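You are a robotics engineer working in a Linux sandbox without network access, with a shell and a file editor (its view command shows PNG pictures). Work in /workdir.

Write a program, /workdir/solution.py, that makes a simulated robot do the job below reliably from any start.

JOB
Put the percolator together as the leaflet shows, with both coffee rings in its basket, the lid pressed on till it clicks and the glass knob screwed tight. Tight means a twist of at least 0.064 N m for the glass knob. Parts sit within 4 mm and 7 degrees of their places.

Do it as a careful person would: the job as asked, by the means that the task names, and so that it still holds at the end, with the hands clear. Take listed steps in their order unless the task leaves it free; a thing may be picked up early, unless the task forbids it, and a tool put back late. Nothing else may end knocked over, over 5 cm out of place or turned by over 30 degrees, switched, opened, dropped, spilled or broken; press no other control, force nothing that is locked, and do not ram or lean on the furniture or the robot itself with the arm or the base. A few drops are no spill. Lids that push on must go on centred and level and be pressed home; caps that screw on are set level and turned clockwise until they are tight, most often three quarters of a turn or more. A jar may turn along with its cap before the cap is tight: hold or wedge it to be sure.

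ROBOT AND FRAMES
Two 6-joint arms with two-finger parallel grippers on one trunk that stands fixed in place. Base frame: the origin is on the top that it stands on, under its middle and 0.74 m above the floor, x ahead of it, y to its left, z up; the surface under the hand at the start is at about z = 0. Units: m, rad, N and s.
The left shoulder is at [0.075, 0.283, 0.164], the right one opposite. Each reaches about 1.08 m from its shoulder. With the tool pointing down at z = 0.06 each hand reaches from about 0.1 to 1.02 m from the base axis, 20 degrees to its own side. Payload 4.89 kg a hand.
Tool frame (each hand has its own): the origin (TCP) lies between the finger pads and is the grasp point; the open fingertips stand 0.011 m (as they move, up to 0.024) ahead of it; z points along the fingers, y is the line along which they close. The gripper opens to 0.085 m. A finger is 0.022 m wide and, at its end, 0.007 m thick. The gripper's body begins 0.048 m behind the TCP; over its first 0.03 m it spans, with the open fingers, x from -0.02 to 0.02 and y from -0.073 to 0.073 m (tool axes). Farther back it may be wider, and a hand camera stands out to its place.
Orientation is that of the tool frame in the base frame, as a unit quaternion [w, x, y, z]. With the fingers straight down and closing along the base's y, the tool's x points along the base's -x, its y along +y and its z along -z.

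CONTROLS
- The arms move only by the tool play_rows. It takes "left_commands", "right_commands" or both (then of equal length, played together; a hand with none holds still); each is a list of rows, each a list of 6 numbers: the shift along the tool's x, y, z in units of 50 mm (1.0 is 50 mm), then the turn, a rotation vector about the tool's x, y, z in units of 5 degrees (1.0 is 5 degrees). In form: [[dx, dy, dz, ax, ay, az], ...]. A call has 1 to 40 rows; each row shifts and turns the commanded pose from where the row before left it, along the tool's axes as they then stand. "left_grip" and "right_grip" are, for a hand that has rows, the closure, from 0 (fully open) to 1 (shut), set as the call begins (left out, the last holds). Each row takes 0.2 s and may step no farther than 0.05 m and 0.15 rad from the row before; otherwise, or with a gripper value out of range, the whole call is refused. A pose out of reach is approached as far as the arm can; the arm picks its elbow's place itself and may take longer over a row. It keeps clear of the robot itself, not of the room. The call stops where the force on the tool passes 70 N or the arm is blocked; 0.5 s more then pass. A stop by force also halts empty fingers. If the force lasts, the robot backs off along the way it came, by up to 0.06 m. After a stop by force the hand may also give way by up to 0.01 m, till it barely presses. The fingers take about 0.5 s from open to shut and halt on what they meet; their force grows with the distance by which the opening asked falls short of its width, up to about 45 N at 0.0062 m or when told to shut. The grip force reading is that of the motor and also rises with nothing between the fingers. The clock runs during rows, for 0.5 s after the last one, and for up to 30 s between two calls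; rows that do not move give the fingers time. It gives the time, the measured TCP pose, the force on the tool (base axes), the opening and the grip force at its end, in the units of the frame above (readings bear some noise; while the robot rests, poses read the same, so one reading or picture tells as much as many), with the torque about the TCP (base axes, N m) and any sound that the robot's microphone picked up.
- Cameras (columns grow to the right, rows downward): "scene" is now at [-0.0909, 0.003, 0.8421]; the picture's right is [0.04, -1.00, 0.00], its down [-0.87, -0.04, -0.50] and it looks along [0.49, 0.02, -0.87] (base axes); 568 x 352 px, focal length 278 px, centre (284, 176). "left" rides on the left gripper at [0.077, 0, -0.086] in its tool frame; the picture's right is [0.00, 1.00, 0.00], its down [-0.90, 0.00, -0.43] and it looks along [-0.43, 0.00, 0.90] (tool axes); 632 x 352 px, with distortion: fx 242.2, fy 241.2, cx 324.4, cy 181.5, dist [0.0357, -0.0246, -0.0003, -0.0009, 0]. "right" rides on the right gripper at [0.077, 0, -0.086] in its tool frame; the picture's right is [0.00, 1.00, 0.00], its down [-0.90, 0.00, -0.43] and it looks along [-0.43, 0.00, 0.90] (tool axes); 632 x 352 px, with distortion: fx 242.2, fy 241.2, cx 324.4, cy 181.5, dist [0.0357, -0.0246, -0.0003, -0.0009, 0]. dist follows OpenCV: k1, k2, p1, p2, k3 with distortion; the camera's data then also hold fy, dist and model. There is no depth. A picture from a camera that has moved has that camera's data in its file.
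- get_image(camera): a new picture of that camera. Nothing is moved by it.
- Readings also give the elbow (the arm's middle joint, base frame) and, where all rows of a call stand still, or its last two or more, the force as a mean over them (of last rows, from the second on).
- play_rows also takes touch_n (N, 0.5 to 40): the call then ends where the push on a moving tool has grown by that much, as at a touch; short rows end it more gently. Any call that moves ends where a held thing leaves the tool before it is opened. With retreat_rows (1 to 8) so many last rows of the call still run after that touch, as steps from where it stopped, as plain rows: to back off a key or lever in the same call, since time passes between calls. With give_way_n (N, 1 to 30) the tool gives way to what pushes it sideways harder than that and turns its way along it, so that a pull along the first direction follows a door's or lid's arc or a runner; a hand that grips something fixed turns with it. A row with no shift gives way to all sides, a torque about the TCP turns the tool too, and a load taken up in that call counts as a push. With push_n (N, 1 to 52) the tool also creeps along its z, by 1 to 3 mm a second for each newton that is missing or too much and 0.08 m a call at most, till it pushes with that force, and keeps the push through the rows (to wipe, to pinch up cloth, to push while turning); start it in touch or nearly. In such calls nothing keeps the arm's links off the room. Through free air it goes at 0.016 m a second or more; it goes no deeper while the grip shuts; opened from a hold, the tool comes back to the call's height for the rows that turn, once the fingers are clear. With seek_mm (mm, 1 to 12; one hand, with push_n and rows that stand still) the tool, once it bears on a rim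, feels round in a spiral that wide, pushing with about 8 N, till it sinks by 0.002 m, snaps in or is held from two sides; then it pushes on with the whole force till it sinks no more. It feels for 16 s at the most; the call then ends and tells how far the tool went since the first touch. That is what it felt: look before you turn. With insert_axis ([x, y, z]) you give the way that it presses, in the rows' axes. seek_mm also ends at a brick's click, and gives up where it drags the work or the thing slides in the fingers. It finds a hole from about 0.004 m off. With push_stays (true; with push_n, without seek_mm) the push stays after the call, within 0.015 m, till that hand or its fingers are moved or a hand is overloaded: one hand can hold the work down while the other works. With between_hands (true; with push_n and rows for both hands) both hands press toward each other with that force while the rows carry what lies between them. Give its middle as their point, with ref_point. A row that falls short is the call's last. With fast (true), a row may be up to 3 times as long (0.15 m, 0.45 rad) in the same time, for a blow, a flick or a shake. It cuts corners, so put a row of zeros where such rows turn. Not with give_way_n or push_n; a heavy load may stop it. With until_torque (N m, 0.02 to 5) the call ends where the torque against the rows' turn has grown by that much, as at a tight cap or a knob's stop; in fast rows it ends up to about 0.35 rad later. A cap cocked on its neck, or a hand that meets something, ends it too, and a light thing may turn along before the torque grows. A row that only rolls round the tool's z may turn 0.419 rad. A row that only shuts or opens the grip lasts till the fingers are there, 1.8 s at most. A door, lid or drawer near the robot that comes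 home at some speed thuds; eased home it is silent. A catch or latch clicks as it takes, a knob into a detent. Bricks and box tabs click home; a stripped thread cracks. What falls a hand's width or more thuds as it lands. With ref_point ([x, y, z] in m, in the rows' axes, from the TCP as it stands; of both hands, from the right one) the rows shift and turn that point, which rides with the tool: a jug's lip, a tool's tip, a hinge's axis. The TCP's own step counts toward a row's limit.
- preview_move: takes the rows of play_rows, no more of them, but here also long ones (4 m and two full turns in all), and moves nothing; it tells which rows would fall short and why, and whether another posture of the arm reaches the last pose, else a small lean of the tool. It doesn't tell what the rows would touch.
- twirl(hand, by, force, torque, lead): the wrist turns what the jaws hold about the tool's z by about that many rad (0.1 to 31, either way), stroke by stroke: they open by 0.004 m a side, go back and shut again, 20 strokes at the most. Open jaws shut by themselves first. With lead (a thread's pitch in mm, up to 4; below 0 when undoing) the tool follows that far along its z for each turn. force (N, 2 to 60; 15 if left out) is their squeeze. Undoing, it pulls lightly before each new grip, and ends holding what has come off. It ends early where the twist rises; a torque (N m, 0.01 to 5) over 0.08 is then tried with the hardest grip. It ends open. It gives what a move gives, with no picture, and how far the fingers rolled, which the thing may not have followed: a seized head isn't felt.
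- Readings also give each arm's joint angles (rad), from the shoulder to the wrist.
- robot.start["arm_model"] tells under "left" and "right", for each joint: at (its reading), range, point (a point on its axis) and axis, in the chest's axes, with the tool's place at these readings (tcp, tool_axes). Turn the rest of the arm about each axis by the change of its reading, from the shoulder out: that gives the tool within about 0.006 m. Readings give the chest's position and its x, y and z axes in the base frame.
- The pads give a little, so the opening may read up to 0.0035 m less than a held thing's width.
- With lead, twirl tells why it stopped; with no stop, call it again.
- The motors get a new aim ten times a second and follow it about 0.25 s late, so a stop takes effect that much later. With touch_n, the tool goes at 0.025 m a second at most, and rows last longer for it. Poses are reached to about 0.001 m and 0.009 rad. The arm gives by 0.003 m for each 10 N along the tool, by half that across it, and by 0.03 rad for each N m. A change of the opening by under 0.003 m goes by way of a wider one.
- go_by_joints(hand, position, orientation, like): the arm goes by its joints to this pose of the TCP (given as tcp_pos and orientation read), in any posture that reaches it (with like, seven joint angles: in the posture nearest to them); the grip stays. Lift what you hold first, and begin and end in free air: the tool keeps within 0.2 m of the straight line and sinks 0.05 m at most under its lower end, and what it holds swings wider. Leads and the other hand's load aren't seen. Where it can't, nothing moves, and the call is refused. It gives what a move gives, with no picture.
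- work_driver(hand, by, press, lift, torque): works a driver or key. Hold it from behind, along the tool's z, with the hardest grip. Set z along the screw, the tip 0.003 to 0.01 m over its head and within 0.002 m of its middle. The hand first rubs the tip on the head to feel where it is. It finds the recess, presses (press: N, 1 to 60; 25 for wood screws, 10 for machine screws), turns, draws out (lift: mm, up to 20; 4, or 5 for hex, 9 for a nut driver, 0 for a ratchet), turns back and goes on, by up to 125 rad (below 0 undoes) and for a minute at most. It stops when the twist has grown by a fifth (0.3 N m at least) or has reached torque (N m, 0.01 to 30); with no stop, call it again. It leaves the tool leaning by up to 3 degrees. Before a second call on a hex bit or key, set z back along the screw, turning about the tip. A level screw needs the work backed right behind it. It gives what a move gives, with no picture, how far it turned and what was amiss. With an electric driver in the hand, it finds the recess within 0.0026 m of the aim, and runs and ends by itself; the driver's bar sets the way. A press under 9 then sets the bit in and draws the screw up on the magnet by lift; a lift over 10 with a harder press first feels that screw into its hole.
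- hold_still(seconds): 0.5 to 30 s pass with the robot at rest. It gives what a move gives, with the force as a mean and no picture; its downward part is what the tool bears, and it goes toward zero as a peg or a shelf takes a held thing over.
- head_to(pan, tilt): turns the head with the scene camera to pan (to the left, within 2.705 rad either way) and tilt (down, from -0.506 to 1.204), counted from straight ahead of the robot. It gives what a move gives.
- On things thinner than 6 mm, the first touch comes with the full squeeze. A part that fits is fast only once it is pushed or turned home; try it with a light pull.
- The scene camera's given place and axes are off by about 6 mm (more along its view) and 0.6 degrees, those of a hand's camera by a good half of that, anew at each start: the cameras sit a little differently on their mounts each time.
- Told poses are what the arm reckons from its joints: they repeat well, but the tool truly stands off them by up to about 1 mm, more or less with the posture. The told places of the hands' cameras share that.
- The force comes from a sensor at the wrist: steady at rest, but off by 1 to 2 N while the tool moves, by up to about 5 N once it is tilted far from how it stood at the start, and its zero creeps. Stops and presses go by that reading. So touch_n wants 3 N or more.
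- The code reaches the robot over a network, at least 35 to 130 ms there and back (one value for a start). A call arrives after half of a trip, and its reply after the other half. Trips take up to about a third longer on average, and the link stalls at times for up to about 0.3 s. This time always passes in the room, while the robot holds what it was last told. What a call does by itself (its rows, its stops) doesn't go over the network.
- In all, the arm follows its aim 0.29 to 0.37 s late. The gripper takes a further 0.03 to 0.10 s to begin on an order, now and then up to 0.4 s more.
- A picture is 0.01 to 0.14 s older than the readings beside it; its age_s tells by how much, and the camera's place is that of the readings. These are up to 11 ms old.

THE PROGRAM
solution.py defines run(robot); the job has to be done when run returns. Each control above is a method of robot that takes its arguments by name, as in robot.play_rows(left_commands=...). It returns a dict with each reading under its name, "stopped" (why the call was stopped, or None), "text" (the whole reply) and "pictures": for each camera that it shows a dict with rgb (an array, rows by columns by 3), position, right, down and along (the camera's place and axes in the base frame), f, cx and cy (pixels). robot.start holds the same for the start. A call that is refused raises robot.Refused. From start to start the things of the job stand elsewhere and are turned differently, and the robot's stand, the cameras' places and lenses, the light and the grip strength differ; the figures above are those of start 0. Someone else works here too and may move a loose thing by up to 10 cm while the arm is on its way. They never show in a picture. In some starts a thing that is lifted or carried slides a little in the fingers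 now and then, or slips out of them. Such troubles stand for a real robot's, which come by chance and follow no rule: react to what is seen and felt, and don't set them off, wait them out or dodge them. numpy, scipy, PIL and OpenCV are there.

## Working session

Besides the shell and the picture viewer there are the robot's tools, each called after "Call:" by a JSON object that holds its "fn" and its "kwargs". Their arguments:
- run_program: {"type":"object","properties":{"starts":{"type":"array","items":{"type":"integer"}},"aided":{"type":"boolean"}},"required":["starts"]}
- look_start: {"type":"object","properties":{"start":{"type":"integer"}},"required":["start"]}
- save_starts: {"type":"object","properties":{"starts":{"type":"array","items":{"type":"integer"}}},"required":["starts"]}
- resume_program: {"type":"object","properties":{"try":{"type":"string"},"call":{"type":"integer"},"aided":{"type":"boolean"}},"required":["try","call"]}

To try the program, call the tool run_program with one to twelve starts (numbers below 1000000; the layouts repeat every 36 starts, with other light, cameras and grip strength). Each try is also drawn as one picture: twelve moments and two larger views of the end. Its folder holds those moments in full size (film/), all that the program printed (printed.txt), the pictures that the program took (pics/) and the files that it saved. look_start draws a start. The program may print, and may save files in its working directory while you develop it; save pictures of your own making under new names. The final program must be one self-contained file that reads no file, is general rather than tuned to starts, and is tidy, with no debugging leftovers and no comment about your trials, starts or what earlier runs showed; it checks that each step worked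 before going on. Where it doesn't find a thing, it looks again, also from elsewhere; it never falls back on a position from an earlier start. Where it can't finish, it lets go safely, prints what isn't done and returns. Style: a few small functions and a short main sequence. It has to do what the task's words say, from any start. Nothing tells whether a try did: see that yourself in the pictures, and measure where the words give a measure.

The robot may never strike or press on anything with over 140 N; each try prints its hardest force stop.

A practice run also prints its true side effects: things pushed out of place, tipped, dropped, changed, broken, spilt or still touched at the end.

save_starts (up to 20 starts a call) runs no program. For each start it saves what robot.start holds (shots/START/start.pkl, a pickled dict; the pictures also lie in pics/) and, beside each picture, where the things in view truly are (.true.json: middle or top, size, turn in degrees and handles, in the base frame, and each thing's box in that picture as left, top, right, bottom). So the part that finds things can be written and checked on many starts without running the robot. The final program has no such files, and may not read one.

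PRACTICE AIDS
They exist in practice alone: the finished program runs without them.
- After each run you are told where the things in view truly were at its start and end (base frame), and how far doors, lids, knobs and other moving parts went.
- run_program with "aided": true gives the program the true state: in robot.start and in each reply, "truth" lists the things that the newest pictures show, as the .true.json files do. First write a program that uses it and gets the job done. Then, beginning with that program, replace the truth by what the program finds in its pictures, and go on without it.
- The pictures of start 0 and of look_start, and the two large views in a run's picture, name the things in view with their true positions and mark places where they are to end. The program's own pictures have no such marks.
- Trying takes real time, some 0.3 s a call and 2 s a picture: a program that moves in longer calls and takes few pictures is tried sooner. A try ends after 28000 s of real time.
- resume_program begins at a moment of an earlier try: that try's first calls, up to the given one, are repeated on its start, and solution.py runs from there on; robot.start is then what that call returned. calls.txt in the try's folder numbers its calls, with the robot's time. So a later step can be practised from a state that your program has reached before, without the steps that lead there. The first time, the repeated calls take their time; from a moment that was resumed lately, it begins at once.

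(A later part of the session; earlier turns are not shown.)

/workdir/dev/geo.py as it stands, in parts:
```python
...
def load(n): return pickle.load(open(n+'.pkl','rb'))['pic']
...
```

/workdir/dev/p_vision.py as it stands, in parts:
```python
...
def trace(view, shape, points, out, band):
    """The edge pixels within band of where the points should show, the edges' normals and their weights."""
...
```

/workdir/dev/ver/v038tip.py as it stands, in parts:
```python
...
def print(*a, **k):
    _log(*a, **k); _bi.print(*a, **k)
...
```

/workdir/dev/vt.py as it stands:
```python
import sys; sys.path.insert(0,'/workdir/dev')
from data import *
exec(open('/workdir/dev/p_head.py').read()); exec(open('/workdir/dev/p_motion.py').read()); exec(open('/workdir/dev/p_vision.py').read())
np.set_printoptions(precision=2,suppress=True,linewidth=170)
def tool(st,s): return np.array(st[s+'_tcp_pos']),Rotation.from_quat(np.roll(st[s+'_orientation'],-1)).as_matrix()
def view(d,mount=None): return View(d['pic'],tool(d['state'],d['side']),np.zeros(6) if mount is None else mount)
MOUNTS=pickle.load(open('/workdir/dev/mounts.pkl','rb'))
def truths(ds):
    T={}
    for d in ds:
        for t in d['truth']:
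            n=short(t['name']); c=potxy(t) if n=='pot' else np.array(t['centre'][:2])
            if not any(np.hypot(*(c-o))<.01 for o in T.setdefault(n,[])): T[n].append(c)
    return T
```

```bash
cd /workdir && cat dev/p_task.py
```

```text
# ---------------------------------------------------------------- the job

SURVEY = ((0.1, 0.40, -1.6), (-0.45, 0.42, -1.6), (-1.0, 0.33, -1.2), (-0.75, 0.55, 0.0), (-0.2, 0.42, 2.6))
SEARCH = 0.0015 * np.array([(0, 0), (1, 0), (-1, 0), (0, 1), (0, -1), (2, 0), (-2, 0)])
TIGHT = 0.1      # N m on the knob, with a margin for the sensor
THREAD = 9.4     # rad from where the knob takes to where it seats


class Bench:
    """The two arms and what they know of the things on the table."""

    def __init__(self, robot):
        self.arms = [Arm(robot, side) for side in ('right', 'left')]
        self.on_table = [POT, *LEAFLET_ORDER]
        self.views, self.leaflet, self.handle, self.found, self.doubts = [], [], [], {}, []
        self.lost = set()       # parts that had to be looked for again and may have fallen over
        self.helper = None      # an arm that does not reach the pot and hands parts on by way of the table

    def make_way(self, arm):
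        for other in self.arms:
            if other is not arm:
                other.park()

    def obstacles(self, but=None):
        return self.leaflet + self.handle + [(xy, part.radius, part.height) for part, xy in self.found.items() if part is not but]

    def doubt(self, part):
        self.doubts.append((part.shape, self.found.pop(part)))

    def lifted(self, part):
        self.on_table.remove(part)
        del self.found[part]

    def read_views(self):
        self.leaflet = find_leaflet(self.views)
        self.found = locate(self.views, self.on_table, self.leaflet + [TRUNK], self.doubts)
        if POT in self.found:
            self.handle = find_handle(self.views, self.found[POT])

    def survey(self, *needed):
        """Looks over the table with both hands, and again from other places until the needed things are found."""
        self.views = []
        for shift in (0.0, 0.25, -0.25):
            for arm in self.arms:
                self.make_way(arm)
                for angle, r, turn in SURVEY:
                    xy = arm.base + (r + 0.15 * shift) * heading(arm.sign * (angle + shift))
                    arm.follow(arm.route(at(xy, arm.cruise()), arm.sign * (angle + turn - 2 * shift)))
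                    self.views.append(arm.look())
            self.read_views()
            if all(part in self.found for part in needed):
                return
        raise Trouble('cannot find the ' + ' and the '.join(part.name for part in needed if part not in self.found))


def calibration_poses(bench, arm, xy):
    """Those of the poses round a thing, high and low and from four sides, that the arm can take."""
    poses = [(at(xy + past * heading(yaw), z), yaw) for yaw in arm.middle_yaw(xy) + np.radians([-135, -45, 45, 135])
             for past, z in ((LOOK_PAST, 0.37), (0.0, 0.25), (LOOK_PAST, 0.255))]
    return [(p, yaw) for p, yaw in poses if clearance(p, facing(yaw), FULL_OPENING, bench.leaflet) > 0.01
            and arm.reaches(arm.route(p, yaw))]


def calibrate(bench, arm):
    """Finds how the hand's camera sits on its mount, from pictures of one round thing taken from all sides."""
    for _ in range(3):
        bench.make_way(arm)
        for part in (POT, LID, RING, SECOND_RING, SPREADER):
            poses = calibration_poses(bench, arm, bench.found[part]) if part in bench.found else []
            if len(poses) >= 7:
                break
        views = [arm.look() for p, yaw in poses if arm.follow(arm.route(p, yaw))]
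        if len(views) >= 6:
            places = [sight(view, part.shape, bench.found[part], 0.035)[1] for view in views]
            if measure(views, part.shape, places, arm.mount)[0] > 0.15:
                return
        arm.mount[:] = 0
        bench.survey(POT)
    raise Trouble(f'cannot calibrate the {arm.side} camera')


def work_yaw(bench, arm, part):
    """A yaw at which the arm can bring the part to the pot and down into it, or None.

    The camera goes ahead where it can; for the knob the wrist is wound back, ready to turn."""
    pot = bench.found[POT]
    yaws = arm.middle_yaw(pot) + np.arange(2.7, -2.6, -0.45)
    for yaw in yaws[:7] if part is KNOB else sorted(yaws, key=lambda yaw: distance(pot + heading(yaw), arm.aim[0])):
        over, axes = at(pot + LOOK_PAST * heading(yaw), part.grasp + HOVER), facing(yaw)
        down = [(at(pot, part.grasp + z), axes) for z in (0.2, part.release - SLIDE)]
        if min(clearance(p, axes, part.gap, bench.leaflet) for p in (over, down[-1][0])) > 0.005 \
                and arm.reaches(arm.route(over, yaw, height=part.grasp + CRUISE) + down):
            return yaw
    return None


def approach(arm, part, xy, yaw, lean):
    """Comes down on the part in stages and looks at each; gives its exact place, or None if it did not stay there."""
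    axes = facing(yaw, lean)
    arm.grip(part.gap)
    for back, slack in ((0.18, 0.025), (0.09, 0.006), (0.04, 0.004)):
        p = grasp_pose(part, xy, axes) - back * axes[:, 2]
        arrived = arm.travel(p, yaw, lean) if back > 0.1 else not arm.feel(p)
        seen = pinpoint(arm.look(), part.shape, xy, least=0.1)
        if not arrived or seen is None or distance(seen, xy) > slack:
            return None
        xy = seen if back > 0.05 else xy
    return xy


def grasp(arm, part, p, axes, wider=0.0):
    """Closes the fingers on the part at p and lifts it a little; gives how far it sits off the TCP along the tool's x, or None."""
    arm.line_up(p - 0.025 * axes[:, 2], axes)
    if arm.feel(p) and np.linalg.norm(arm.pose()[0] - p) > 0.004:
        return None
    arm.load, arm.width = part, np.clip(arm.grip(0), part.width, part.width + wider)
    offset = (p - arm.pose()[0]) @ axes[:, 0]
    if arm.holds():
        arm.move(p + 0.03 * UP, step=0.015)
    if arm.holds():
        return offset
    arm.load = None
    arm.grip(part.gap)
    return None


def look_round(bench, arm, part):
    """Pictures from where the hand stands and from those places beside it that have room."""
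    (p, axes), views = arm.aim, [arm.look()]
    for ahead, aside in ((0.05, 0.09), (0.07, 0.0), (0.05, -0.09)):
        q = p + Rotation.from_euler('z', arm.yaw()).apply([ahead, aside, 0.015])
        if clearance(q, axes, part.gap, bench.obstacles()) > 0.015 and arm.reaches([(q, axes), (p, axes)]) and arm.move(q):
            views.append(arm.look())
            arm.move(p, axes)
    return views


def stand_up(bench, arm, part, xy, tilt, foot):
    """Takes a fallen part with the hand leaning toward its top, swings it upright and sets it down.

    From a place too tight for that, it only brings the part to a free spot."""
    middle, obstacles = arm.middle_yaw(xy), bench.obstacles(but=part)
    yaw = middle + np.clip(wrapped(foot - middle), -3.0, 3.0)
    plan = next(((yaw, lean) for lean in (-0.4, -0.2, 0.0)
                 if hand_room(part, xy, facing(yaw, lean), obstacles) > 0.01 and reaches_part(arm, part, xy, yaw, lean)), None)
    yaw, lean = plan or (arm.yaw(), arm.lean())
    axes, low_down = facing(yaw, lean), replace(part, grasp=0.026 + 0.011 * abs(np.sin(lean)))
    p = grasp_pose(low_down, xy - 0.002 * heading(foot), axes)
    if not arm.travel(p - 0.09 * axes[:, 2], yaw, lean) or grasp(arm, part, p, axes, wider=0.012) is None:
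        bench.doubt(part)
        return
    bench.lifted(part)
    swing = min(tilt, np.pi / 2, 1.25 - lean) if plan else max(-lean, 0.0)
    arm.travel(at(arm.base + (0.3, 0.0), arm.cruise()), 0.0, lean + swing)
    set_down(bench, arm)


def take(bench, part, tried):
    """Picks the part up with the nearest arm that can; gives the arm and the part's offset in its fingers, or None."""
    if part not in bench.found:
        bench.lost.add(part)
    if part not in bench.found or POT not in bench.found:
        bench.survey(POT, part)
    xy, offset = bench.found[part], None
    for arm in sorted(bench.arms, key=lambda arm: (arm is bench.helper, distance(arm.base, xy))):
        bench.make_way(arm)
        plan = plan_grasp(arm, part, xy, bench.obstacles(but=part), tried)
        if plan:
            tried.append(plan[0])
            exact, axes = approach(arm, part, xy, *plan), facing(*plan)
            fallen = part in bench.lost and part in PROFILES and find_fallen(look_round(bench, arm, part), part, xy)
            if fallen:
                stand_up(bench, arm, part, *fallen)
                return None
            if exact is not None:
                offset = grasp(arm, part, grasp_pose(part, exact, axes), axes)
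            break
    if offset is None:
        bench.doubt(part)
        return None
    bench.lifted(part)
    return arm, offset


def let_go(arm):
    arm.grip(min(arm.width + 0.012, 0.064))
    arm.load, (p, axes) = None, arm.aim
    arm.move(p - 0.05 * axes[:, 2], step=0.02)


def free_spots(bench, arm):
    """Places with room round them from which an upright hand can take the held part to the pot, the best first."""
    spots = grid((0.12, -0.5), (0.48, 0.5), 0.02).reshape(-1, 3)[:, :2]
    widened = [(xy, radius + 0.25 * height, height) for xy, radius, height in bench.obstacles()]
    gap = room(spots, widened + [(TRUNK[0], 0.13, 1.0)]) - arm.load.radius
    cost = 10 * np.maximum(0.05 - gap, 0) + np.linalg.norm(spots - arm.aim[0][:2], axis=1)
    for user in bench.arms if arm is bench.helper else [arm]:
        cost += 20 * np.maximum(abs(np.linalg.norm(spots - user.base, axis=1) - 0.48) - 0.19, 0)
    return [spots[i] for i in np.argsort(cost) if gap[i] > 0.01]


def set_down(bench, arm):
    """Stands the held part on a free spot, by the lowest way that there is."""
    part, (angle, _), lean, obstacles, ways = arm.load, arm.polar(arm.aim[0]), arm.lean(), bench.obstacles(), []
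    for xy in free_spots(bench, arm):
        yaw = arm.yaw() + arm.polar(xy)[0] - angle
        axes = facing(yaw, lean)
        p = grasp_pose(part, xy, axes)
        if len(ways) < 30 and hand_room(part, xy, axes, obstacles) > 0.01 and (lean < 0.8 or wrist_is_clear(arm, p, axes, obstacles)):
            ways.append((carry_height(arm, p + 0.03 * UP, yaw, lean, obstacles, (0.03, 0.05, 0.075, HOVER)), xy, p, yaw))
    for height, xy, p, yaw in sorted(ways, key=lambda way: way[0] > part.grasp + 0.1):
        up_again = (at(p, arm.cruise()), facing(yaw, lean))
        if arm.holds() and arm.reaches(arm.route(p - SLIDE * UP, yaw, lean, height) + [up_again]):
            if arm.travel(p + 0.03 * UP, yaw, lean, height) and arm.feel(p - SLIDE * UP) and arm.holds():
                bench.found[part] = xy
                break
    if part not in bench.found and arm.holds():
        raise Trouble(f'no free spot for the {part.name}')
    bench.on_table.append(part)
    let_go(arm)


def hover(bench, arm):
    """Carries the held part to the pot, measures the pot from there and stops over its axis; gives the yaw, or None."""
    part = arm.load
    for _ in range(4):
        pot, yaw = bench.found[POT], work_yaw(bench, arm, part)
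        if yaw is None:
            bench.helper = arm
            return None
        p = at(pot + LOOK_PAST * heading(yaw), part.grasp + HOVER)
        if not arm.travel(p, yaw, height=carry_height(arm, p, yaw, 0.0, bench.obstacles(), [HOVER])) or not arm.holds():
            return None
        seen = pinpoint(arm.look(), SHOWS_ON_TOP[LID] if part is KNOB else POT.shape, pot)
        if seen is None:
            bench.survey(POT)
            bench.make_way(arm)
        else:
            bench.found[POT] = seen
            if distance(seen, pot) < 0.008:
                return yaw if arm.move(at(seen, part.grasp + part.mouth + 2 * SLIDE)) and arm.holds() else None
    return None


def press_lid(arm):
    """Pushes the lid down; tells whether it has clicked and has not sprung open since."""
    for push in (22, 32):
        arm.play([STILL] * 10, push_n=push)
        arm.aim = (arm.pose()[0], arm.aim[1])
        if re.search('snap|click', arm.heard.split('pop')[-1]):
            return True
    return False


def regrip(arm, xy):
    """Takes hold again of a part that slipped out of the fingers straight into its place."""
    part = arm.load
    arm.move(at(xy, part.grasp + HOVER))
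    arm.grip(part.width + 0.012)
    arm.feel(at(xy, part.grasp + part.release))
    arm.grip(0)
    return arm.holds()


def insert(bench, arm, yaw, offset):
    """Lowers the held part into its place, trying close by where it catches; tells whether it got there."""
    part, pot, axes, arm.heard = arm.load, bench.found[POT], facing(yaw), ''
    falls = part.release > part.seat + SLIDE
    deep_enough = part.grasp + part.release + np.clip((part.mouth - part.release) / 2, SLIDE, 2 * SLIDE)
    for shift in SEARCH:
        xy = pot + axes[:2, :2] @ (shift - (offset, 0))
        arm.line_up(at(xy, part.grasp + part.mouth + SLIDE), axes)
        if falls and arm.holds() and not shows(arm.look(), POT.shape, pot, 0.1):
            return False
        touched = arm.feel(at(xy, part.grasp + part.release - (0 if falls else SLIDE)))
        if not arm.holds():
            return falls or regrip(arm, xy) and (part is not LID or press_lid(arm))
        if not (touched or falls):
            return False
        if arm.pose()[0][2] < deep_enough and (part is not LID or press_lid(arm)):
            return True
    return False


def roll(arm, angle, rows, **options):
    """Turns the hand clockwise about its fingers; tells whether a rising twist ended that."""
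    stop = arm.play([[0, 0, 0, 0, 0, np.degrees(angle / rows) / 5]] * rows + [STILL] * 3, **options)
    arm.aim = arm.pose()
    return 'torque' in (stop or '')


def tighten(arm, slack):
    """Turns on in small steps until the knob sits on its stop; tells whether the twist is enough."""
    twists = [0.0]
    while len(twists) <= 7 and twists[-1] < 1.6 * TIGHT:
        roll(arm, 0.05, 1, push_n=16, push_stays=True)
        twists.append(arm.read('wrist_torque')[2] - slack)
    return max(twists) > TIGHT


def screw_knob(arm):
    """Turns the knob in strokes, pushing down, until the twist rises; tells whether it is tight with the lid still on."""
    turned, yaw, (p, axes) = 0.0, arm.yaw(), arm.aim
    sweep = next((sweep for sweep in np.arange(5.3, 0.9, -0.7)
                  if arm.reaches([(p, facing(yaw - (sweep + 0.35) * t / 4)) for t in range(1, 5)])), 0.9)
    while turned < 2 * THREAD and arm.holds():
        arm.play([STILL] * 3, push_n=12)
        before, slack = arm.read('joint angles')[6], arm.read('wrist_torque')[2]
        resisted = roll(arm, sweep, 37, push_n=12, until_torque=TIGHT)
        turned += max(abs(arm.read('joint angles')[6] - before), 0.5)
        if turned > THREAD + (-1.4 if resisted else 0.6) and tighten(arm, slack):
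            return 'pop' not in arm.heard or press_lid(arm)
        p = at(arm.aim[0], KNOB.grasp + np.interp(turned, [0, THREAD], [KNOB.release, KNOB.seat]))
        arm.grip(KNOB.width + 0.012)
        arm.travel(p + 0.012 * UP, yaw, height=p[2] + 0.012)
        arm.line_up(p, axes)
        arm.grip(0)
    return False


def sits_right(bench, arm, part, yaw):
    """Looks for what should now show at the top of the pot, on its axis. Spring and rings sink out of the way."""
    pot, low = bench.found[POT], max(0.235, arm.aim[0][2])
    for past, z in ((0.0, low), (0.02, low + 0.02), (LOOK_PAST, low + 0.03)):
        arm.follow(arm.route(at(pot + past * heading(yaw), z), yaw, height=z))
        view = arm.look()
        if shows(view, POT.shape, pot, 0.1) and shows(view, SHOWS_ON_TOP[part], pot, 0.4):
            return True
    return False


def sits_right_elsewhere(bench, arm, part, yaw):
    """Finds the pot anew, in case it has been moved, and looks there."""
    bench.survey(POT)
    bench.make_way(arm)
    return arm.travel(at(bench.found[POT], part.grasp + part.release + 0.05), yaw) and sits_right(bench, arm, part, yaw)


def fit_part(bench, part):
    """Takes the part and puts it in its place; where that goes wrong, stands it on the table and begins again."""
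    tried = []
    for _ in range(10):
        taken = take(bench, part, tried)
        if taken is None:
            continue
        arm, offset = taken
        yaw = hover(bench, arm) if abs(arm.lean()) < 0.1 else None
        if yaw is None or not insert(bench, arm, yaw, offset):
            set_down(bench, arm)
            continue
        fast = part is not KNOB or screw_knob(arm)
        let_go(arm)
        if not fast:
            raise Trouble('the knob does not get tight')
        if sits_right(bench, arm, part, yaw) or sits_right_elsewhere(bench, arm, part, yaw):
            return
        bench.on_table.append(part)
    raise Trouble(f'cannot get the {part.name} into its place')


def clear_hands(bench):
    for arm in bench.arms:
        try:
            if arm.load:
                set_down(bench, arm)
            arm.park()
        except (Trouble, arm.robot.Refused) as trouble:
            print(f'The {arm.side} hand is not clear: {trouble}')


def run(robot):
    bench, to_do = Bench(robot), list(LEAFLET_ORDER)
    try:
        bench.survey(POT)
        for arm in bench.arms:
            calibrate(bench, arm)
        bench.read_views()
        while to_do:
            fit_part(bench, to_do[0])
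            to_do.pop(0)
        print('The percolator is put together.')
    except (Trouble, robot.Refused) as trouble:
        print(f'Stopped: {trouble}. Not in place: ' + ', '.join(part.name for part in to_do))
    clear_hands(bench)
```

```bash
cd /workdir && cat dev/tip2.py && cat dev/tiprep.sh && cat dev/proxy.py && cat dev/tr.py && ls runs | grep 039
```

```text
def _state(name):
    r = _P[0].get_image(camera='left') if False else _P[0].last
    t = [t for t in r.get('truth') or [] if _SHORT(t['name']) == name]
    return (t[0]['centre'], t[0]['yaw'], t[0]['tilt']) if t else None
def _tip(bench, part, rng):
    xy = bench.found[part]
    for arm in sorted(bench.arms, key=lambda arm: distance(arm.base, xy)):
        bench.make_way(arm); plan = plan_grasp(arm, part, xy, bench.obstacles(but=part), [])
        if plan: break
    xy = approach(arm, part, xy, *plan)
    if xy is None: return bench.doubt(part)
    axes = facing(*plan); p = grasp_pose(part, xy, axes)
    grasp(arm, part, p, axes); c = at(xy, 0.015)
    for _ in range(40):
        R = Rotation.from_rotvec(rng.uniform(0.9, 1.1) * at(heading(rng.uniform(0, 2 * np.pi)), 0)).as_matrix()
        q, ax = c + R @ (p - c) + rng.uniform(0.015, 0.04) * UP, R @ axes
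        balls = tool_spheres(0.05); low = ((q + balls[:, :3] @ ax.T)[:, 2] - balls[:, 3]).min()
        if low > 0 and (q - 0.3 * ax[:, 2])[0] < 0.66 and clearance(q, ax, 0.05, bench.obstacles(but=part)) > 0.02 and 'fall short' not in arm.robot.preview_move(**{f'{arm.side}_commands': arm.rows([(q, ax), (q + 0.04 * UP, ax), (p + 0.07 * UP, axes)], 0.03)})['text']: break
    else: q, ax = p, axes
    arm.move(q, ax); arm.grip(part.width + 0.02); arm.load = None; arm.follow([(q + 0.04 * UP, ax), (p + 0.07 * UP, axes)])
    del bench.found[part]
    _log('TIPPED', part.name, _state(part.name))
_fit, _stand, _flip = fit_part, stand_up, []
def stand_up(bench, arm, part, xy, tilt, foot):
    wrong = part is KNOB and tilt > 1.5 and _flip and _flip.pop()
    r = _stand(bench, arm, part, xy, tilt, foot + (np.pi if wrong else 0))
    _log('AFTER TAKE', 'WRONG' if wrong else '', part.name, False, _state(part.name))
    return r
def fit_part(bench, part):
    rng = np.random.default_rng(int(1e4 * abs(bench.arms[0].robot.start['left_tcp_pos'][0])))
    if part in (SPRING, KNOB) and part in bench.found:
        if part is KNOB and rng.random() < 0.5: _flip.extend([True])
        _tip(bench, part, rng)
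    _fit(bench, part)
for d in $(ls -d /workdir/runs/$1_*); do echo -n "${d##*/} "; grep -E "TIPPED|AFTER TAKE.*False|Stopped|Error|find_fallen|passed|blocked|left the tool|put together" $d/log.txt | sed -E 's/AFTER TAKE/A/; s/#[0-9]+ find_fallen [a-z]+ -> (\(\[[^]]*\],)?/F/; s/\(\[([^,]*), ([^,]*), [^]]*\],/\1 \2/; s/False //; s/TIPPED/T/; s/.*left the tool.*/SLIP/; s/The percolator is put together./OK/' | cut -c1-90 | tr '\n' '|'; echo; done


# ---------------------------------------------------------------- DEV ONLY
import pickle as _pk, sys as _sys, builtins as _bi, traceback as _tb
_run = run
_LOG = open('log.txt', 'w')
_SHORT = lambda n: n.split()[-1].replace('plate', 'spreader')
_P = [None]
def _log(*a, **k):
    _bi.print(*a, **k, file=_LOG); _LOG.flush()
def print(*a, **k):
    _log(*a, **k); _bi.print(*a, **k)
def _true(name, near):
    c = []
    for t in _P[0].truth:
        if _SHORT(t['name']) == name:
            xy = np.array(t['centre'][:2])
            if name == 'pot': xy = xy - 0.0147 * heading(np.radians(t['yaw']))
            c.append((distance(xy, near), xy, t))
    return min(c, key=lambda e: e[0])[1:] if c else (None, None)
def _fmt(x):
    if isinstance(x, np.ndarray): return str(np.round(x, 4).tolist())
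    if isinstance(x, (float, np.floating)): return '%.4g' % x
    if isinstance(x, Part): return x.name
    if isinstance(x, Arm): return x.side
    if isinstance(x, dict): return '{' + ', '.join(_fmt(k) + ':' + _fmt(v) for k, v in x.items()) + '}'
    if isinstance(x, (tuple, list)): return '(' + ', '.join(_fmt(v) for v in x) + ')'
    return str(x)
def _wrap(name):
    f = globals()[name]
    def g(*a, **k):
        n0 = _P[0].n; r = f(*a, **k)
        arms = [x for x in a if isinstance(x, Arm)]
        extra = ''
        if name in ('insert', 'screw_knob', 'press_lid'): extra = f" tcp {arms[0].read('tcp_pos')} torque {arms[0].read('wrist_torque')}"
        if name == 'set_down': extra = f" at {arms[0].read('tcp_pos')} top {max(e['r'][arms[0].side + '_tcp_pos'][2] for e in _P[0].trace if e['n'] > n0):.3f}"
        if name == 'calibrate': extra = f" mount {_fmt(arms[0].mount * 1000)}"
        _log(f'#{_P[0].n} {name}', *[_fmt(x) for x in a if isinstance(x, (Part, Arm))], '->', _fmt(r) + extra)
        return r
    globals()[name] = g
for _n in ('locate', 'plan_grasp', 'take', 'hover', 'insert', 'press_lid', 'screw_knob', 'sits_right', 'set_down', 'calibrate', 'regrip', 'tighten', 'find_fallen', 'stand_up'): _wrap(_n)
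_find_handle = find_handle
def find_handle(views, pot):
    r = _find_handle(views, pot); d = r[0][0] - pot; _log(f'   #{_P[0].n} handle at {np.degrees(np.arctan2(d[1], d[0])):.0f}')
    return r
_pinpoint, _measure = pinpoint, measure
def pinpoint(view, shape, xy0, reach=0.025, least=0.2):
    r = _pinpoint(view, shape, xy0, reach, least); s, f = sight(view, shape, xy0, reach)
    name = next((_SHORT(p.name) for p in (POT,) + LEAFLET_ORDER if p.shape is shape), None) or next(_SHORT(p.name) for p in LEAFLET_ORDER if SHOWS_ON_TOP[p] is shape)
    xy, t = _true(name, xy0); f = f if r is None else r
    err = '' if xy is None else f"err {_fmt(np.round(view.tool_pose[1][:2, :2].T @ (f - xy) * 1000, 1))} z {t['foot_top_z'][0]} tilt {t['tilt']}"
    _log(f"   #{_P[0].n} see {_sys._getframe(1).f_code.co_name} {name} h {view.tool_pose[0][2]:.3f} s {s:.2f} q {_measure([view], shape, [f])[0]:.2f} {'NONE' if r is None else 'shift %.1f' % (1000 * distance(r, xy0))} {err}")
    return r
_shows = shows
def shows(view, shape, xy0, least):
    r = _shows(view, shape, xy0, least)
    name = 'pot' if shape is POT.shape else next(_SHORT(p.name) for p in LEAFLET_ORDER if SHOWS_ON_TOP[p] is shape)
    _log(f"   #{_P[0].n} see {_sys._getframe(1).f_code.co_name} {name} h {view.tool_pose[0][2]:.3f} s {sight(view, shape, xy0, 0.0055)[0]:.2f} q 0.00 {'shift 0' if r else 'NONE'} err [0.0, 0.0] z 0 tilt 0")
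    return r
def measure(views, shape, feet, mount=None):
    r = _measure(views, shape, feet, mount)
    if mount is not None: _log('   calib views', len(views), 'q %.2f' % r[0], 'foot', _fmt(r[1]), 'true', _fmt(_true('pot', r[1])[0]))
    return r
class _Proxy:
    def __init__(s, r):
        s._r, s.start, s.Refused, s.n, s.last, s.trace, s.truth = r, r.start, r.Refused, 0, r.start, [], []
    def __getattr__(s, name):
        def call(**k):
            f = _sys._getframe(1); stack = []
            while f and f.f_code.co_name != 'run':
                p = f.f_locals.get('part')
                stack.append(f.f_code.co_name + (f'[{p.name}]' if hasattr(p, 'name') and f.f_code.co_name == 'fit_part' else '')); f = f.f_back
            where = '>'.join(x for x in reversed(stack) if not x.startswith(('<', 'play', 'follow')) and x != 'g')
            r = getattr(s._r, name)(**k); s.n += 1
            if name == 'get_image':
                s.truth = r.get('truth') or []
                pic = dict(r['pictures'][k['camera']]); pic['rgb'] = cv2.imencode('.png', pic['rgb'])[1]
                _pk.dump(dict(pic=pic, truth=r.get('truth'), where=where, tag=where, side=k['camera'], mount=_sys._getframe(1).f_locals['self'].mount.copy(),
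                              state={a: b for a, b in s.last.items() if a != 'pictures'}), open(f'p{s.n:04d}.pkl', 'wb'))
            elif name != 'preview_move':
                s.last = r
                side = 'left' if 'left_commands' in k or k.get('hand') == 'left' else 'right'
                heard = [l for l in r['text'].split('\n') if l.startswith('heard')]
                s.trace.append(dict(n=s.n, where=where, side=side, r={a: b for a, b in r.items() if a not in ('pictures', 'text')}, heard=heard))
                if heard or r['stopped']:
                    _log(f"   #{s.n} t={r['t']} {where} {r[side + '_tcp_pos']} w={r[side + '_opening']} {heard or ''} {(r['stopped'] or '').split('): ')[-1][:45]}")
            return r
        return call
def run(robot):
    p = _P[0] = _Proxy(robot)
    try:
        _run(p)
    except Exception:
        _log(_tb.format_exc()); raise
    finally:
        _pk.dump(p.trace, open('trace.pkl', 'wb'))
import sys,pickle,numpy as np
sys.path.insert(0,'/workdir/dev')
from data import *
def moves(run,name):
    tr=pickle.load(open(f'/workdir/runs/{run}/trace.pkl','rb')); last=None
    for e in tr:
        t=[t for t in e['r'].get('truth') or [] if short(t['name'])==name]
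        if t:
            c=np.array(t[0]['centre'])
            if last is None or np.abs(c-last).max()>.0015:
                r=e['r']; s=e['side']; print(e['n'],e['where'],s,r[s+'_tcp_pos'],r[s+'_ft_force'],'->',c,t[0]['yaw'],t[0]['tilt']); last=c
def span(run,a,b,name=None):
    for e in pickle.load(open(f'/workdir/runs/{run}/trace.pkl','rb')):
        if a<=e['n']<=b:
            r=e['r']; s=e['side']; print(e['n'],e['where'][-34:],s[0],r[s+'_tcp_pos'],r[s+'_ft_force'],r[s+'_opening'],r[s+'_grasp_force'],(r['stopped'] or '')[:20],e['heard'] or '',[(t['centre'],t['tilt']) for t in r.get('truth') or [] if short(t['name'])==name])
if __name__=='__main__':
    if sys.argv[2].isdigit(): span(sys.argv[1],int(sys.argv[2]),int(sys.argv[3]),*sys.argv[4:])
    else: moves(sys.argv[1],sys.argv[2])
039_start1
039_start2
039_start23
039_start24
039_start4
039_start5
039_start9
039_start96
```

```bash
cd /workdir && cat runs/039_start96/printed.txt | cut -c1-200 | head -60; wc runs/039_start96/log.txt
```

```text
The second ring slipped out of the left hand.
The percolator is put together.
  225  2892 16741 runs/039_start96/log.txt
```

```bash
cd /workdir && python dev/tr.py 039_start96 leaflet | cut -c1-220; grep -n -E "TIPPED|AFTER|find_fallen|stand_up|take |set_down|plan_grasp" runs/039_start96/log.txt | cut -c1-150 | head -70
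```

```text
1 survey>make_way>park left [0.4749, 0.3578, 0.3603] [0.7, 0.1, 0.3] -> [0.579 0.021 0.133] -89.0 0
229 fit_part[spring]>fit_part[spring]>take>stand_up>stand_up>grasp>grip right [0.4979, -0.1938, 0.0301] [-0.8, -0.2, 3.1] -> [0.535 0.026 0.157] -89.0 21
230 fit_part[spring]>fit_part[spring]>take>stand_up>stand_up>grasp>grip right [0.4971, -0.1933, 0.0279] [-1.1, 0.1, -0.3] -> [0.593 0.028 0.133] -89.0 0
231 fit_part[spring]>fit_part[spring]>take>survey right [0.4576, -0.4604, 0.3144] [-0.3, -0.2, -0.1] -> [0.59  0.033 0.133] -90.0 0
270 fit_part[spring]>fit_part[spring]>take>stand_up>stand_up>grasp>grip right [0.501, -0.1839, 0.0285] [-1.4, -0.6, 0.3] -> [0.6   0.044 0.133] -89.0 0
350 fit_part[spring]>fit_part[spring]>take>survey>make_way>park left [0.4756, 0.3591, 0.3611] [0.1, -0.5, -0.4] -> [0.59  0.035 0.133] -86.0 0
386 fit_part[spring]>fit_part[spring]>take>grasp>feel>move left [0.4925, 0.2447, 0.037] [-1.2, 0.3, -1.5] -> [0.592 0.034 0.133] -86.0 0
492 fit_part[spring]>fit_part[spring]>take>look_round>move left [0.2697, 0.5741, 0.0823] [0.2, 0.1, -0.7] -> [0.549 0.92  0.133] -90.0 0
511 fit_part[spring]>fit_part[spring]>set_down>travel left [0.3467, 0.3352, 0.0623] [0.5, -0.3, 0.1] -> [0.592 0.034 0.133] -86.0 0
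9:#97 plan_grasp left stem -> (-0.8465, 0)
13:#112 take stem -> (left, -0.000377)
21:#127 plan_grasp left spring -> (-0.1646, 0)
25:TIPPED spring ([0.368, 0.206, 0.006], 30.0, 90)
28:#172 plan_grasp left spring -> (-1.052, 0)
32:#181 find_fallen spring -> None
33:#188 take spring -> None
36:#212 plan_grasp right spring -> (1.406, -0.4)
40:#221 find_fallen spring -> ([0.4997, -0.1832], 1.571, 1.047)
41:#230 stand_up right spring -> None
42:AFTER TAKE  spring False ([0.372, 0.208, 0.006], -150.0, 90)
43:#230 take spring -> None
46:#253 plan_grasp right spring -> (1.032, -0.4)
50:#262 find_fallen spring -> ([0.5068, -0.1755], 1.571, 0.7854)
51:#271 stand_up right spring -> None
52:AFTER TAKE  spring False ([0.372, 0.208, 0.006], -150.0, 90)
53:#271 take spring -> None
56:#293 plan_grasp left spring -> (0.6811, -0.4)
58:#310 find_fallen spring -> None
59:#310 take spring -> None
62:#333 plan_grasp left spring -> (-1.431, -0.4)
66:#342 find_fallen spring -> None
68:#349 take spring -> None
71:#372 plan_grasp left spring -> (-0.9083, -0.4)
75:#381 find_fallen spring -> None
77:#386 take spring -> None
80:#409 plan_grasp left spring -> (-2.422, 0)
84:#422 find_fallen spring -> ([0.3722, 0.208], 1.571, 2.094)
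85:   #437 t=840.7 fit_part[spring]>fit_part[spring]>take>stand_up>stand_up>set_down>feel>move [0.3599, 0.3599, 0.0257] w=0.0198  the force on the too
86:#439 set_down left -> None at [0.3593, 0.3599, 0.0754] top 0.075
87:#439 stand_up left spring -> None
88:AFTER TAKE  spring False ([0.358, 0.36, 0.006], -10.0, 90)
89:#439 take spring -> None
90:#440 plan_grasp left spring -> (2.452, 0)
94:#461 find_fallen spring -> ([0.3582, 0.3603], 1.571, 1.309)
95:   #477 t=902.5 fit_part[spring]>fit_part[spring]>take>stand_up>stand_up>set_down>feel>move [0.2179, 0.4882, 0.0205] w=0.0125  the force on the too
96:#479 set_down left -> None at [0.2607, 0.506, 0.0401] top 0.063
97:#479 stand_up left spring -> None
98:AFTER TAKE  spring False ([0.198, 0.48, 0.01], -157.0, 180)
99:#479 take spring -> None
100:#481 plan_grasp left spring -> (0.05489, 0.42)
104:#502 find_fallen spring -> None
105:#509 take spring -> (left, -9.416e-05)
106:   #513 t=944.2 fit_part[spring]>fit_part[spring]>set_down>feel>move [0.347, 0.3354, 0.03] w=0.0134  the force on the tool changed by as much as w
107:#515 set_down left -> None at [0.3639, 0.3237, 0.0762] top 0.076
108:#516 plan_grasp left spring -> (2.796, 0)
112:#537 find_fallen spring -> None
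113:#544 take spring -> (left, 0.0001361)
121:#560 plan_grasp left basket -> (0.2817, 0)
125:#575 take basket -> (left, -0.0004955)
133:#590 plan_grasp left first ring -> (-0.2321, 0)
137:#605 take first ring -> (left, -5.359e-05)
145:#621 plan_grasp left second ring -> (0.5958, 0)
149:#636 take second ring -> (left, 0.0001198)
153:#640 set_down left -> None at [0.3792, 0.4113, 0.3012] top 0.301
156:#663 plan_grasp left second ring -> (1.649, 0)
160:#678 take second ring -> (left, 0.0001513)
168:#695 plan_grasp right spreader -> (1.038, 0)
172:#710 take spreader -> (right, 0.0003864)
180:#725 plan_grasp right lid -> (0.2807, 0)
184:#740 take lid -> (right, 4.165e-05)
194:#756 plan_grasp right knob -> (1.612, 0.25)
198:TIPPED knob ([0.059, -0.243, 0.016], 74.0, 0)
201:#798 plan_grasp right knob -> (1.574, 0.25)
205:#819 find_fallen knob -> None
206:#826 take knob -> (right, -0.0004245)
207:   #830 t=1449.7 fit_part[knob]>fit_part[knob]>set_down>feel>move [0.1415, -0.1351, 0.0379] w=0.0307  the force on the tool changed by as much as 
208:#832 set_down right -> None at [0.1452, -0.123, 0.0864] top 0.086
209:#833 plan_grasp right knob -> (0.4182, 0)
213:#854 find_fallen knob -> None
```

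```bash
cd /workdir && python dev/tr.py 039_start24 196 204 spring | cut -c1-220; grep -n -E "TIPPED|AFTER|find_fallen|stand_up|take |set_down|plan_grasp" runs/039_start24/log.txt | cut -c1-150 | head -20; echo; grep -n -A60 "TIPPED knob" runs/039_start1/log.txt | cut -c1-170 | head -50
```

```text
196 >take>stand_up>stand_up>grasp>move l [0.3387, 0.2351, 0.0561] [0.0, 0.6, 0.0] 0.0131 21.6   [([0.332, 0.235, 0.038], 90)]
197 ing]>take>stand_up>stand_up>travel l [0.359, 0.4197, 0.318] [-0.2, 0.1, 0.5] 0.0131 21.5   [([0.352, 0.42, 0.3], 90)]
198 ing]>take>stand_up>stand_up>travel l [0.3591, 0.4197, 0.318] [0.1, 0.0, 0.7] 0.0131 21.9   [([0.353, 0.42, 0.3], 90)]
200 >stand_up>stand_up>set_down>travel l [0.3594, 0.3596, 0.0631] [0.5, 0.0, 0.4] 0.0129 22.1   [([0.353, 0.361, 0.046], 90)]
201 >stand_up>stand_up>set_down>travel l [0.3594, 0.3597, 0.0631] [0.7, 0.0, 0.4] 0.0129 22.6   [([0.353, 0.361, 0.046], 90)]
202 and_up>stand_up>set_down>feel>move l [0.36, 0.3599, 0.0242] [0.6, 0.6, 1.3] 0.0124 22.2 stopped in row 10 (l  [([0.354, 0.361, 0.007], 90)]
203 d_up>stand_up>set_down>let_go>grip l [0.3599, 0.3599, 0.0241] [0.2, 0.4, 0.5] 0.0255 0.2   [([0.354, 0.361, 0.006], 90)]
204 d_up>stand_up>set_down>let_go>move l [0.3595, 0.3599, 0.0741] [0.0, 0.3, 0.3] 0.0255 0.1   [([0.354, 0.361, 0.006], 90)]
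9:#97 plan_grasp left stem -> (-0.8402, 0)
13:#112 take stem -> (left, -0.000179)
21:#127 plan_grasp left spring -> (-0.1637, 0)
25:TIPPED spring ([0.337, 0.236, 0.006], 66.0, 90)
28:#172 plan_grasp left spring -> (0.02329, 0)
31:#187 find_fallen spring -> ([0.3371, 0.2367], 1.571, 2.618)
32:   #202 t=350.7 fit_part[spring]>fit_part[spring]>take>stand_up>stand_up>set_down>feel>move [0.36, 0.3599, 0.0242] w=0.0124  the force on the tool 
33:#204 set_down left -> None at [0.3595, 0.3599, 0.0741] top 0.074
34:#204 stand_up left spring -> None
35:AFTER TAKE  spring False ([0.354, 0.361, 0.006], 79.0, 90)
36:#204 take spring -> None
37:#205 plan_grasp left spring -> (1.052, 0)
41:#222 find_fallen spring -> ([0.3531, 0.3615], 1.571, 2.88)
42:   #238 t=410.9 fit_part[spring]>fit_part[spring]>take>stand_up>stand_up>set_down>feel>move [0.2182, 0.4871, 0.0195] w=0.0129  the force on the too
43:#240 set_down left -> None at [0.2607, 0.5052, 0.0385] top 0.062
44:#240 stand_up left spring -> None
45:AFTER TAKE  spring False None
46:#240 take spring -> None
47:#242 plan_grasp left spring -> (0.4049, 0.42)
51:#263 find_fallen spring -> None

139:TIPPED knob ([0.257, -0.152, 0.018], 169.0, 46)
140-#533 locate -> {knob:[0.2553, -0.1534], pot:[0.2932, 0.0953]}
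141-   #533 handle at 18
142-#535 plan_grasp right knob -> (0.5244, 0)
143-   #539 see approach knob h 0.220 s 0.63 q 0.64 shift 2.7 err [-0.5, -0.1] z -0.009 tilt 46
144-   #541 see approach knob h 0.130 s 0.62 q 0.61 shift 0.6 err [-0.4, -0.7] z -0.009 tilt 46
145-   #543 see approach knob h 0.081 s 0.57 q 0.54 shift 0.3 err [-0.1, -0.6] z -0.009 tilt 46
146-#556 find_fallen knob -> ([0.2571, -0.1528], 3.142, 0.5236)
147-   #572 t=928.4 fit_part[knob]>fit_part[knob]>take>stand_up>stand_up>set_down>feel>move [0.3809, -0.4197, 0.0283] w=0.0328  the force on the tool changed by as much a
148-#574 set_down right -> None at [0.4268, -0.4187, 0.0477] top 0.068
149-#574 stand_up right knob -> None
150-AFTER TAKE WRONG knob False ([0.362, -0.399, 0.018], -74.0, 46)
151-#574 take knob -> None
152-#575 plan_grasp right knob -> (-0.4593, 0)
153-   #579 see approach knob h 0.218 s 0.62 q 0.46 shift 21.1 err [-0.2, 0.1] z -0.009 tilt 46
154-   #581 see approach knob h 0.129 s 0.57 q 0.38 shift 0.2 err [0.0, 0.2] z -0.009 tilt 46
155-   #583 see approach knob h 0.080 s 0.54 q 0.40 shift 0.5 err [-0.5, 0.2] z -0.009 tilt 46
156-#596 find_fallen knob -> None
157-#603 take knob -> (right, 0.0005377)
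158-   #607 see hover lid h 0.258 s 0.86 q 0.73 shift 0.7 err [0.1, -0.7] z 0.152 tilt 0
159-#608 hover right -> 3.608
160-   #613 t=986.5 fit_part[knob]>fit_part[knob]>insert>feel>move [0.2938, 0.0953, 0.2255] w=0.0353  the force on the tool changed by as much as w
161-#613 insert right -> True tcp [0.2938, 0.0953, 0.2255] torque [0.1, 0.04, 0.0]
162-#625 screw_knob right -> False tcp [0.2933, 0.0953, 0.2236] torque [0.05, -0.05, 0.01]
163-Stopped: the knob does not get tight. Not in place: knob
```

```bash
cd /workdir && python - <<'E'
import pickle
for e in pickle.load(open('runs/039_start24/trace.pkl','rb')):
    if e['r']['stopped']: print(e['n'], e['where'][-40:], e['r']['stopped'][:200])
E
sed -n 26,50p runs/039_start96/log.txt | cut -c1-170; echo; sed -n 25,60p runs/039_start2/log.txt | cut -c1-200; cat dev/f8.py
```

```text
122 rt[stem]>fit_part[stem]>insert>feel>move stopped in row 37 (left hand): the force on the tool changed by as much as was asked; the commanded pose now lies on the row's line, as far along as the tool got
202 ake>stand_up>stand_up>set_down>feel>move stopped in row 10 (left hand): the force on the tool passed its limit at 70 N (the readings are from after the stop); the commanded pose is now the measured one
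238 ake>stand_up>stand_up>set_down>feel>move stopped in row 8 (left hand): the force on the tool changed by as much as was asked; the commanded pose now lies on the row's line, as far along as the tool got
274 ing]>fit_part[spring]>set_down>feel>move stopped in row 9 (left hand): the force on the tool changed by as much as was asked; the commanded pose now lies on the row's line, as far along as the tool got
386 asket]>fit_part[basket]>insert>feel>move stopped in row 22 (left hand): the force on the tool changed by as much as was asked; the commanded pose now lies on the row's line, as far along as the tool got
479 der]>fit_part[spreader]>insert>feel>move stopped in row 12 (right hand): the force on the tool changed by as much as was asked; the commanded pose now lies on the row's line, as far along as the tool got
509 part[lid]>fit_part[lid]>insert>feel>move stopped in row 7 (right hand): the force on the tool changed by as much as was asked; the commanded pose now lies on the row's line, as far along as the tool got
597 ake>stand_up>stand_up>set_down>feel>move stopped in row 9 (right hand): the force on the tool changed by as much as was asked; the commanded pose now lies on the row's line, as far along as the tool got
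638 rt[knob]>fit_part[knob]>insert>feel>move stopped in row 6 (right hand): the force on the tool changed by as much as was asked; the commanded pose now lies on the row's line, as far along as the tool got
652 art[knob]>fit_part[knob]>screw_knob>roll stopped in row 30 (right hand): the torque grew by the amount asked; the commanded pose is now the measured one
#171 locate -> {pot:[0.362, 0.0703], spreader:[0.1198, -0.0557], first ring:[0.2897, 0.2293], second ring:[0.3562, 0.4601], lid:[0.3442, -0.1995], basket:[0.4679, 0.3996]
   #171 handle at 165
#172 plan_grasp left spring -> (-1.052, 0)
   #176 see approach spring h 0.212 s 0.68 q 0.57 shift 2.5 err [-0.8, 0.3] z -0.003 tilt 90
   #178 see approach spring h 0.123 s 0.54 q 0.41 shift 0.3 err [-0.5, 0.2] z -0.003 tilt 90
   #180 see approach spring h 0.072 s 0.58 q 0.54 shift 1.1 err [0.6, 0.2] z -0.003 tilt 90
#181 find_fallen spring -> None
#188 take spring -> None
#210 locate -> {pot:[0.3622, 0.0704], spreader:[0.1196, -0.0554], first ring:[0.2897, 0.2292], lid:[0.3441, -0.1995], second ring:[0.3565, 0.4601], basket:[0.4681, 0.3995
   #210 handle at 165
#212 plan_grasp right spring -> (1.406, -0.4)
   #216 see approach spring h 0.199 s 0.46 q 0.39 shift 5.0 err [340.4, -196.0] z 0.0 tilt 90
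   #218 see approach spring h 0.114 s 0.48 q 0.31 shift 3.0 err [337.8, -196.9] z 0.0 tilt 90
   #220 see approach spring h 0.068 s 0.44 q 0.26 shift 1.4 err [338.4, -195.7] z 0.0 tilt 90
#221 find_fallen spring -> ([0.4997, -0.1832], 1.571, 1.047)
#230 stand_up right spring -> None
AFTER TAKE  spring False ([0.372, 0.208, 0.006], -150.0, 90)
#230 take spring -> None
#251 locate -> {pot:[0.3621, 0.0703], first ring:[0.2899, 0.2291], spreader:[0.1202, -0.0557], lid:[0.3444, -0.1995], basket:[0.4681, 0.3997], second ring:[0.3563, 0.46],
   #251 handle at 165
#253 plan_grasp right spring -> (1.032, -0.4)
   #257 see approach spring h 0.197 s 0.48 q 0.38 shift 2.6 err [240.2, -316.8] z 0.0 tilt 90
   #259 see approach spring h 0.115 s 0.46 q 0.35 shift 3.4 err [237.4, -318.3] z 0.0 tilt 90
   #261 see approach spring h 0.068 s 0.42 q 0.21 shift 1.2 err [236.3, -317.9] z 0.0 tilt 90
#262 find_fallen spring -> ([0.5068, -0.1755], 1.571, 0.7854)

TIPPED spring ([0.4, 0.364, 0.006], 111.0, 90)
#168 locate -> {spreader:[0.1202, 0.1755], first ring:[0.2493, 0.3129], second ring:[0.3414, 0.3339], lid:[0.153, -0.204], pot:[0.3027, 0.0525], spring:[0.3973, 0.3627], basket:[0.373, 0.4963], knob:[
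   #168 handle at 15
#169 plan_grasp left spring -> (0.431, 0)
   #173 see approach spring h 0.213 s 0.66 q 0.60 shift 1.8 err [4.6, 0.7] z -0.003 tilt 90
   #175 see approach spring h 0.124 s 0.62 q 0.55 shift 5.3 err [-0.7, 0.2] z -0.003 tilt 90
   #177 see approach spring h 0.075 s 0.58 q 0.53 shift 0.6 err [-0.2, -0.1] z -0.003 tilt 90
#178 find_fallen spring -> ([0.4006, 0.3648], 1.571, 0.2618)
Stopped: no free spot for the spring. Not in place: spring, basket, first ring, second ring, spreader, lid, knob
The left hand is not clear: no free spot for the spring
import sys,collections,re; sys.path.insert(0,'/workdir/dev')
from vt import *
src=open('/workdir/dev/p_vision.py').read(); src=src[src.index('def find_fallen'):src.index('def has_rod')]
exec(src[:src.index('    score, *pose')].replace('find_fallen','ff')+'    return [fit(0,0)[0]]+[max(fit(t,a)[0] for a in np.radians(np.arange(0,360,15 if t<3 else 360))) for t in TILTS[part]]\n')
R=collections.defaultdict(list)
for r in sorted(sum([glob.glob('/workdir/runs/'+p+'*') for p in sys.argv[1:]],[])):
    groups=[]
    for d in pics(r.split('/')[-1],lambda d:'look_round' in d['where']):
        n=int(d['file'][-8:-4])
        if groups and n-groups[-1][0]<8: groups[-1][0]=n; groups[-1][1].append(d)
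        else: groups.append([n,[d]])
    for n,ds in groups:
        name='spring' if '[spring]' in ds[0]['where'] else 'knob'; part=SPRING if name=='spring' else KNOB
        t=[t for d in ds for t in d['truth'] if short(t['name'])==name]
        if not t: continue
        s=np.array(ff([view(d,d['mount']) for d in ds],part,np.array(t[0]['centre'][:2])))
        tilt=int(round(t[0]['tilt']/45)*45)%(180 if name=='spring' else 360)
        R[name,tilt].append((len(ds),s[0],*(s[1:]-s[0])))
for k in sorted(R):
    v=np.array(R[k]); print(k,len(v),'views',np.bincount(v[:,0].astype(int)),'stand %.2f..%.2f'%(v[:,1].min(),v[:,1].max()),*['%.3f..%.3f'%(c.min(),c.max()) for c in v[:,2:].T])
    if k==('knob',0): print(np.sort(v[:,4])[-5:]*100)
```

```bash
cd /workdir && cat dev/vt.py dev/data.py && cat dev/b2.py | head -40; nproc
```

```text
import sys; sys.path.insert(0,'/workdir/dev')
from data import *
exec(open('/workdir/dev/p_head.py').read()); exec(open('/workdir/dev/p_motion.py').read()); exec(open('/workdir/dev/p_vision.py').read())
np.set_printoptions(precision=2,suppress=True,linewidth=170)
def tool(st,s): return np.array(st[s+'_tcp_pos']),Rotation.from_quat(np.roll(st[s+'_orientation'],-1)).as_matrix()
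def view(d,mount=None): return View(d['pic'],tool(d['state'],d['side']),np.zeros(6) if mount is None else mount)
MOUNTS=pickle.load(open('/workdir/dev/mounts.pkl','rb'))
def truths(ds):
    T={}
    for d in ds:
        for t in d['truth']:
            n=short(t['name']); c=potxy(t) if n=='pot' else np.array(t['centre'][:2])
            if not any(np.hypot(*(c-o))<.01 for o in T.setdefault(n,[])): T[n].append(c)
    return T
import pickle,glob,cv2,numpy as np,sys
sys.path.insert(0,'/workdir/dev')
def loadp(f):
    d=pickle.load(open(f,'rb')); p=d['pic']
    if p['rgb'].ndim<3: p['rgb']=cv2.imdecode(p['rgb'],1)
    d['file']=f
    return d
def pics(run,pred=lambda d:True):
    for f in sorted(glob.glob(f'/workdir/runs/{run}/p0*.pkl')+glob.glob(f'/workdir/runs/{run}/p1*.pkl')):
        d=pickle.load(open(f,'rb'))
        if pred(d): yield loadp(f)
def bgr(d): return d['pic']['rgb'][...,::-1].copy()
short=lambda n: n.split()[-1].replace('plate','spreader')
import json
def layout(s):
    out=[]
    for f in sorted(glob.glob(f'/workdir/shots/{s}/pics/*.true.json')):
        T=json.load(open(f))
        T=T if isinstance(T,list) else [v for v in T.values() if isinstance(v,list) and v and isinstance(v[0],dict)][0] if any(isinstance(v,list) and v and isinstance(v[0],dict) for v in T.values()) else []
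        for t in T:
            c=t.get('centre') or t.get('middle')
            if not any(o['name']==t['name'] and np.allclose(o['centre'],c,atol=.002) for o in out): out.append(dict(t,centre=c))
    return out
def potxy(t):
    y=np.radians(t['yaw']); return np.array(t['centre'][:2])-0.0147*np.array([np.cos(y),np.sin(y)])
RUNS=[f'016_start{s}' for s in (1,23,21,2)]+[f'017_start{s}' for s in range(3,13)]
def target(d,name):
    """truth entry of the part that the picture is about"""
    s=d['side']; p=np.array(d['state'][s+'_tcp_pos']); c=[t for t in d['truth'] if short(t['name'])==name]
    if not c: return None
    ref=d['pic']['position'] if d['tag'].startswith('top') else p
    return min(c,key=lambda t:np.linalg.norm((np.array(t['centre'])-ref)*[1,1,0.0 if d['tag'].startswith('top') else .3]))
from scipy.spatial.transform import Rotation as _Ro
_a=np.radians(25.45); CAMAX=np.array([[0,1,0],[-np.cos(_a),0,-np.sin(_a)],[-np.sin(_a),0,np.cos(_a)]])
MODE=['tcp']
_loadp=loadp
def loadp(f):
    d=_loadp(f); s=d['side']; p=d['pic']; st=d['state']
    R=_Ro.from_quat(np.roll(st[s+'_orientation'],-1)).as_matrix()
    if MODE[0]=='told': return d
    p['position']=np.array(st[s+'_tcp_pos'])+R@[.077,0,-.086]
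    if MODE[0]=='tcp': p['right'],p['down'],p['along']=CAMAX@R.T
    return d
"""survey: locate on the first ten pictures"""
import sys,re,collections,os; sys.path.insert(0,'/workdir/dev')
from vt import *
from multiprocessing import Pool
cv2.setNumThreads(1)
def one(run):
    ds=list(pics(run,lambda d:d['where']=='survey>look'))[:10]; T=truths(ds)
    M={s:next(pics(run,lambda d:d['side']==s and 'fit_part' in d['where']),{'mount':np.zeros(6)})['mount'] for s in ('left','right')}
    vs=[view(d,M[d['side']]) for d in ds]; lf=find_leaflet(vs); F=locate(vs,[POT,*LEAFLET_ORDER],lf+[TRUNK],[])
    out=[]
    for p in [POT,*LEAFLET_ORDER]:
        c=T.get(p.name.split()[-1]); 
        if p not in F: out.append((p.name,None,0)); continue
        s=np.sort([sight(v,p.shape,F[p],.005)[0] for v in vs])[-3:].mean()
        out.append((p.name,min(distance(F[p],x) for x in c)*1000 if c else np.nan,s))
    t=[t for d in ds for t in d['truth'] if t['name']=='percolator leaflet'][0]
    return run,out,1000*distance(np.mean([o[0] for o in lf],0),t['centre'])
if __name__=='__main__':
    runs=[os.path.basename(r) for p in sys.argv[1:] for r in sorted(glob.glob(f'/workdir/runs/{p}*'))]
    R=Pool().map(one,runs)
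    for run,out,l in R:
        bad=[(n,e and round(e,1)) for n,e,s in out if e is None or e>5]
        if bad or l>15: print(run,bad,'leaflet %.0f'%l)
    for i,(n,*_) in enumerate(R[0][1]): print(n,np.sort([r[1][i][2] for r in R])[:4],end=' ')
2
```

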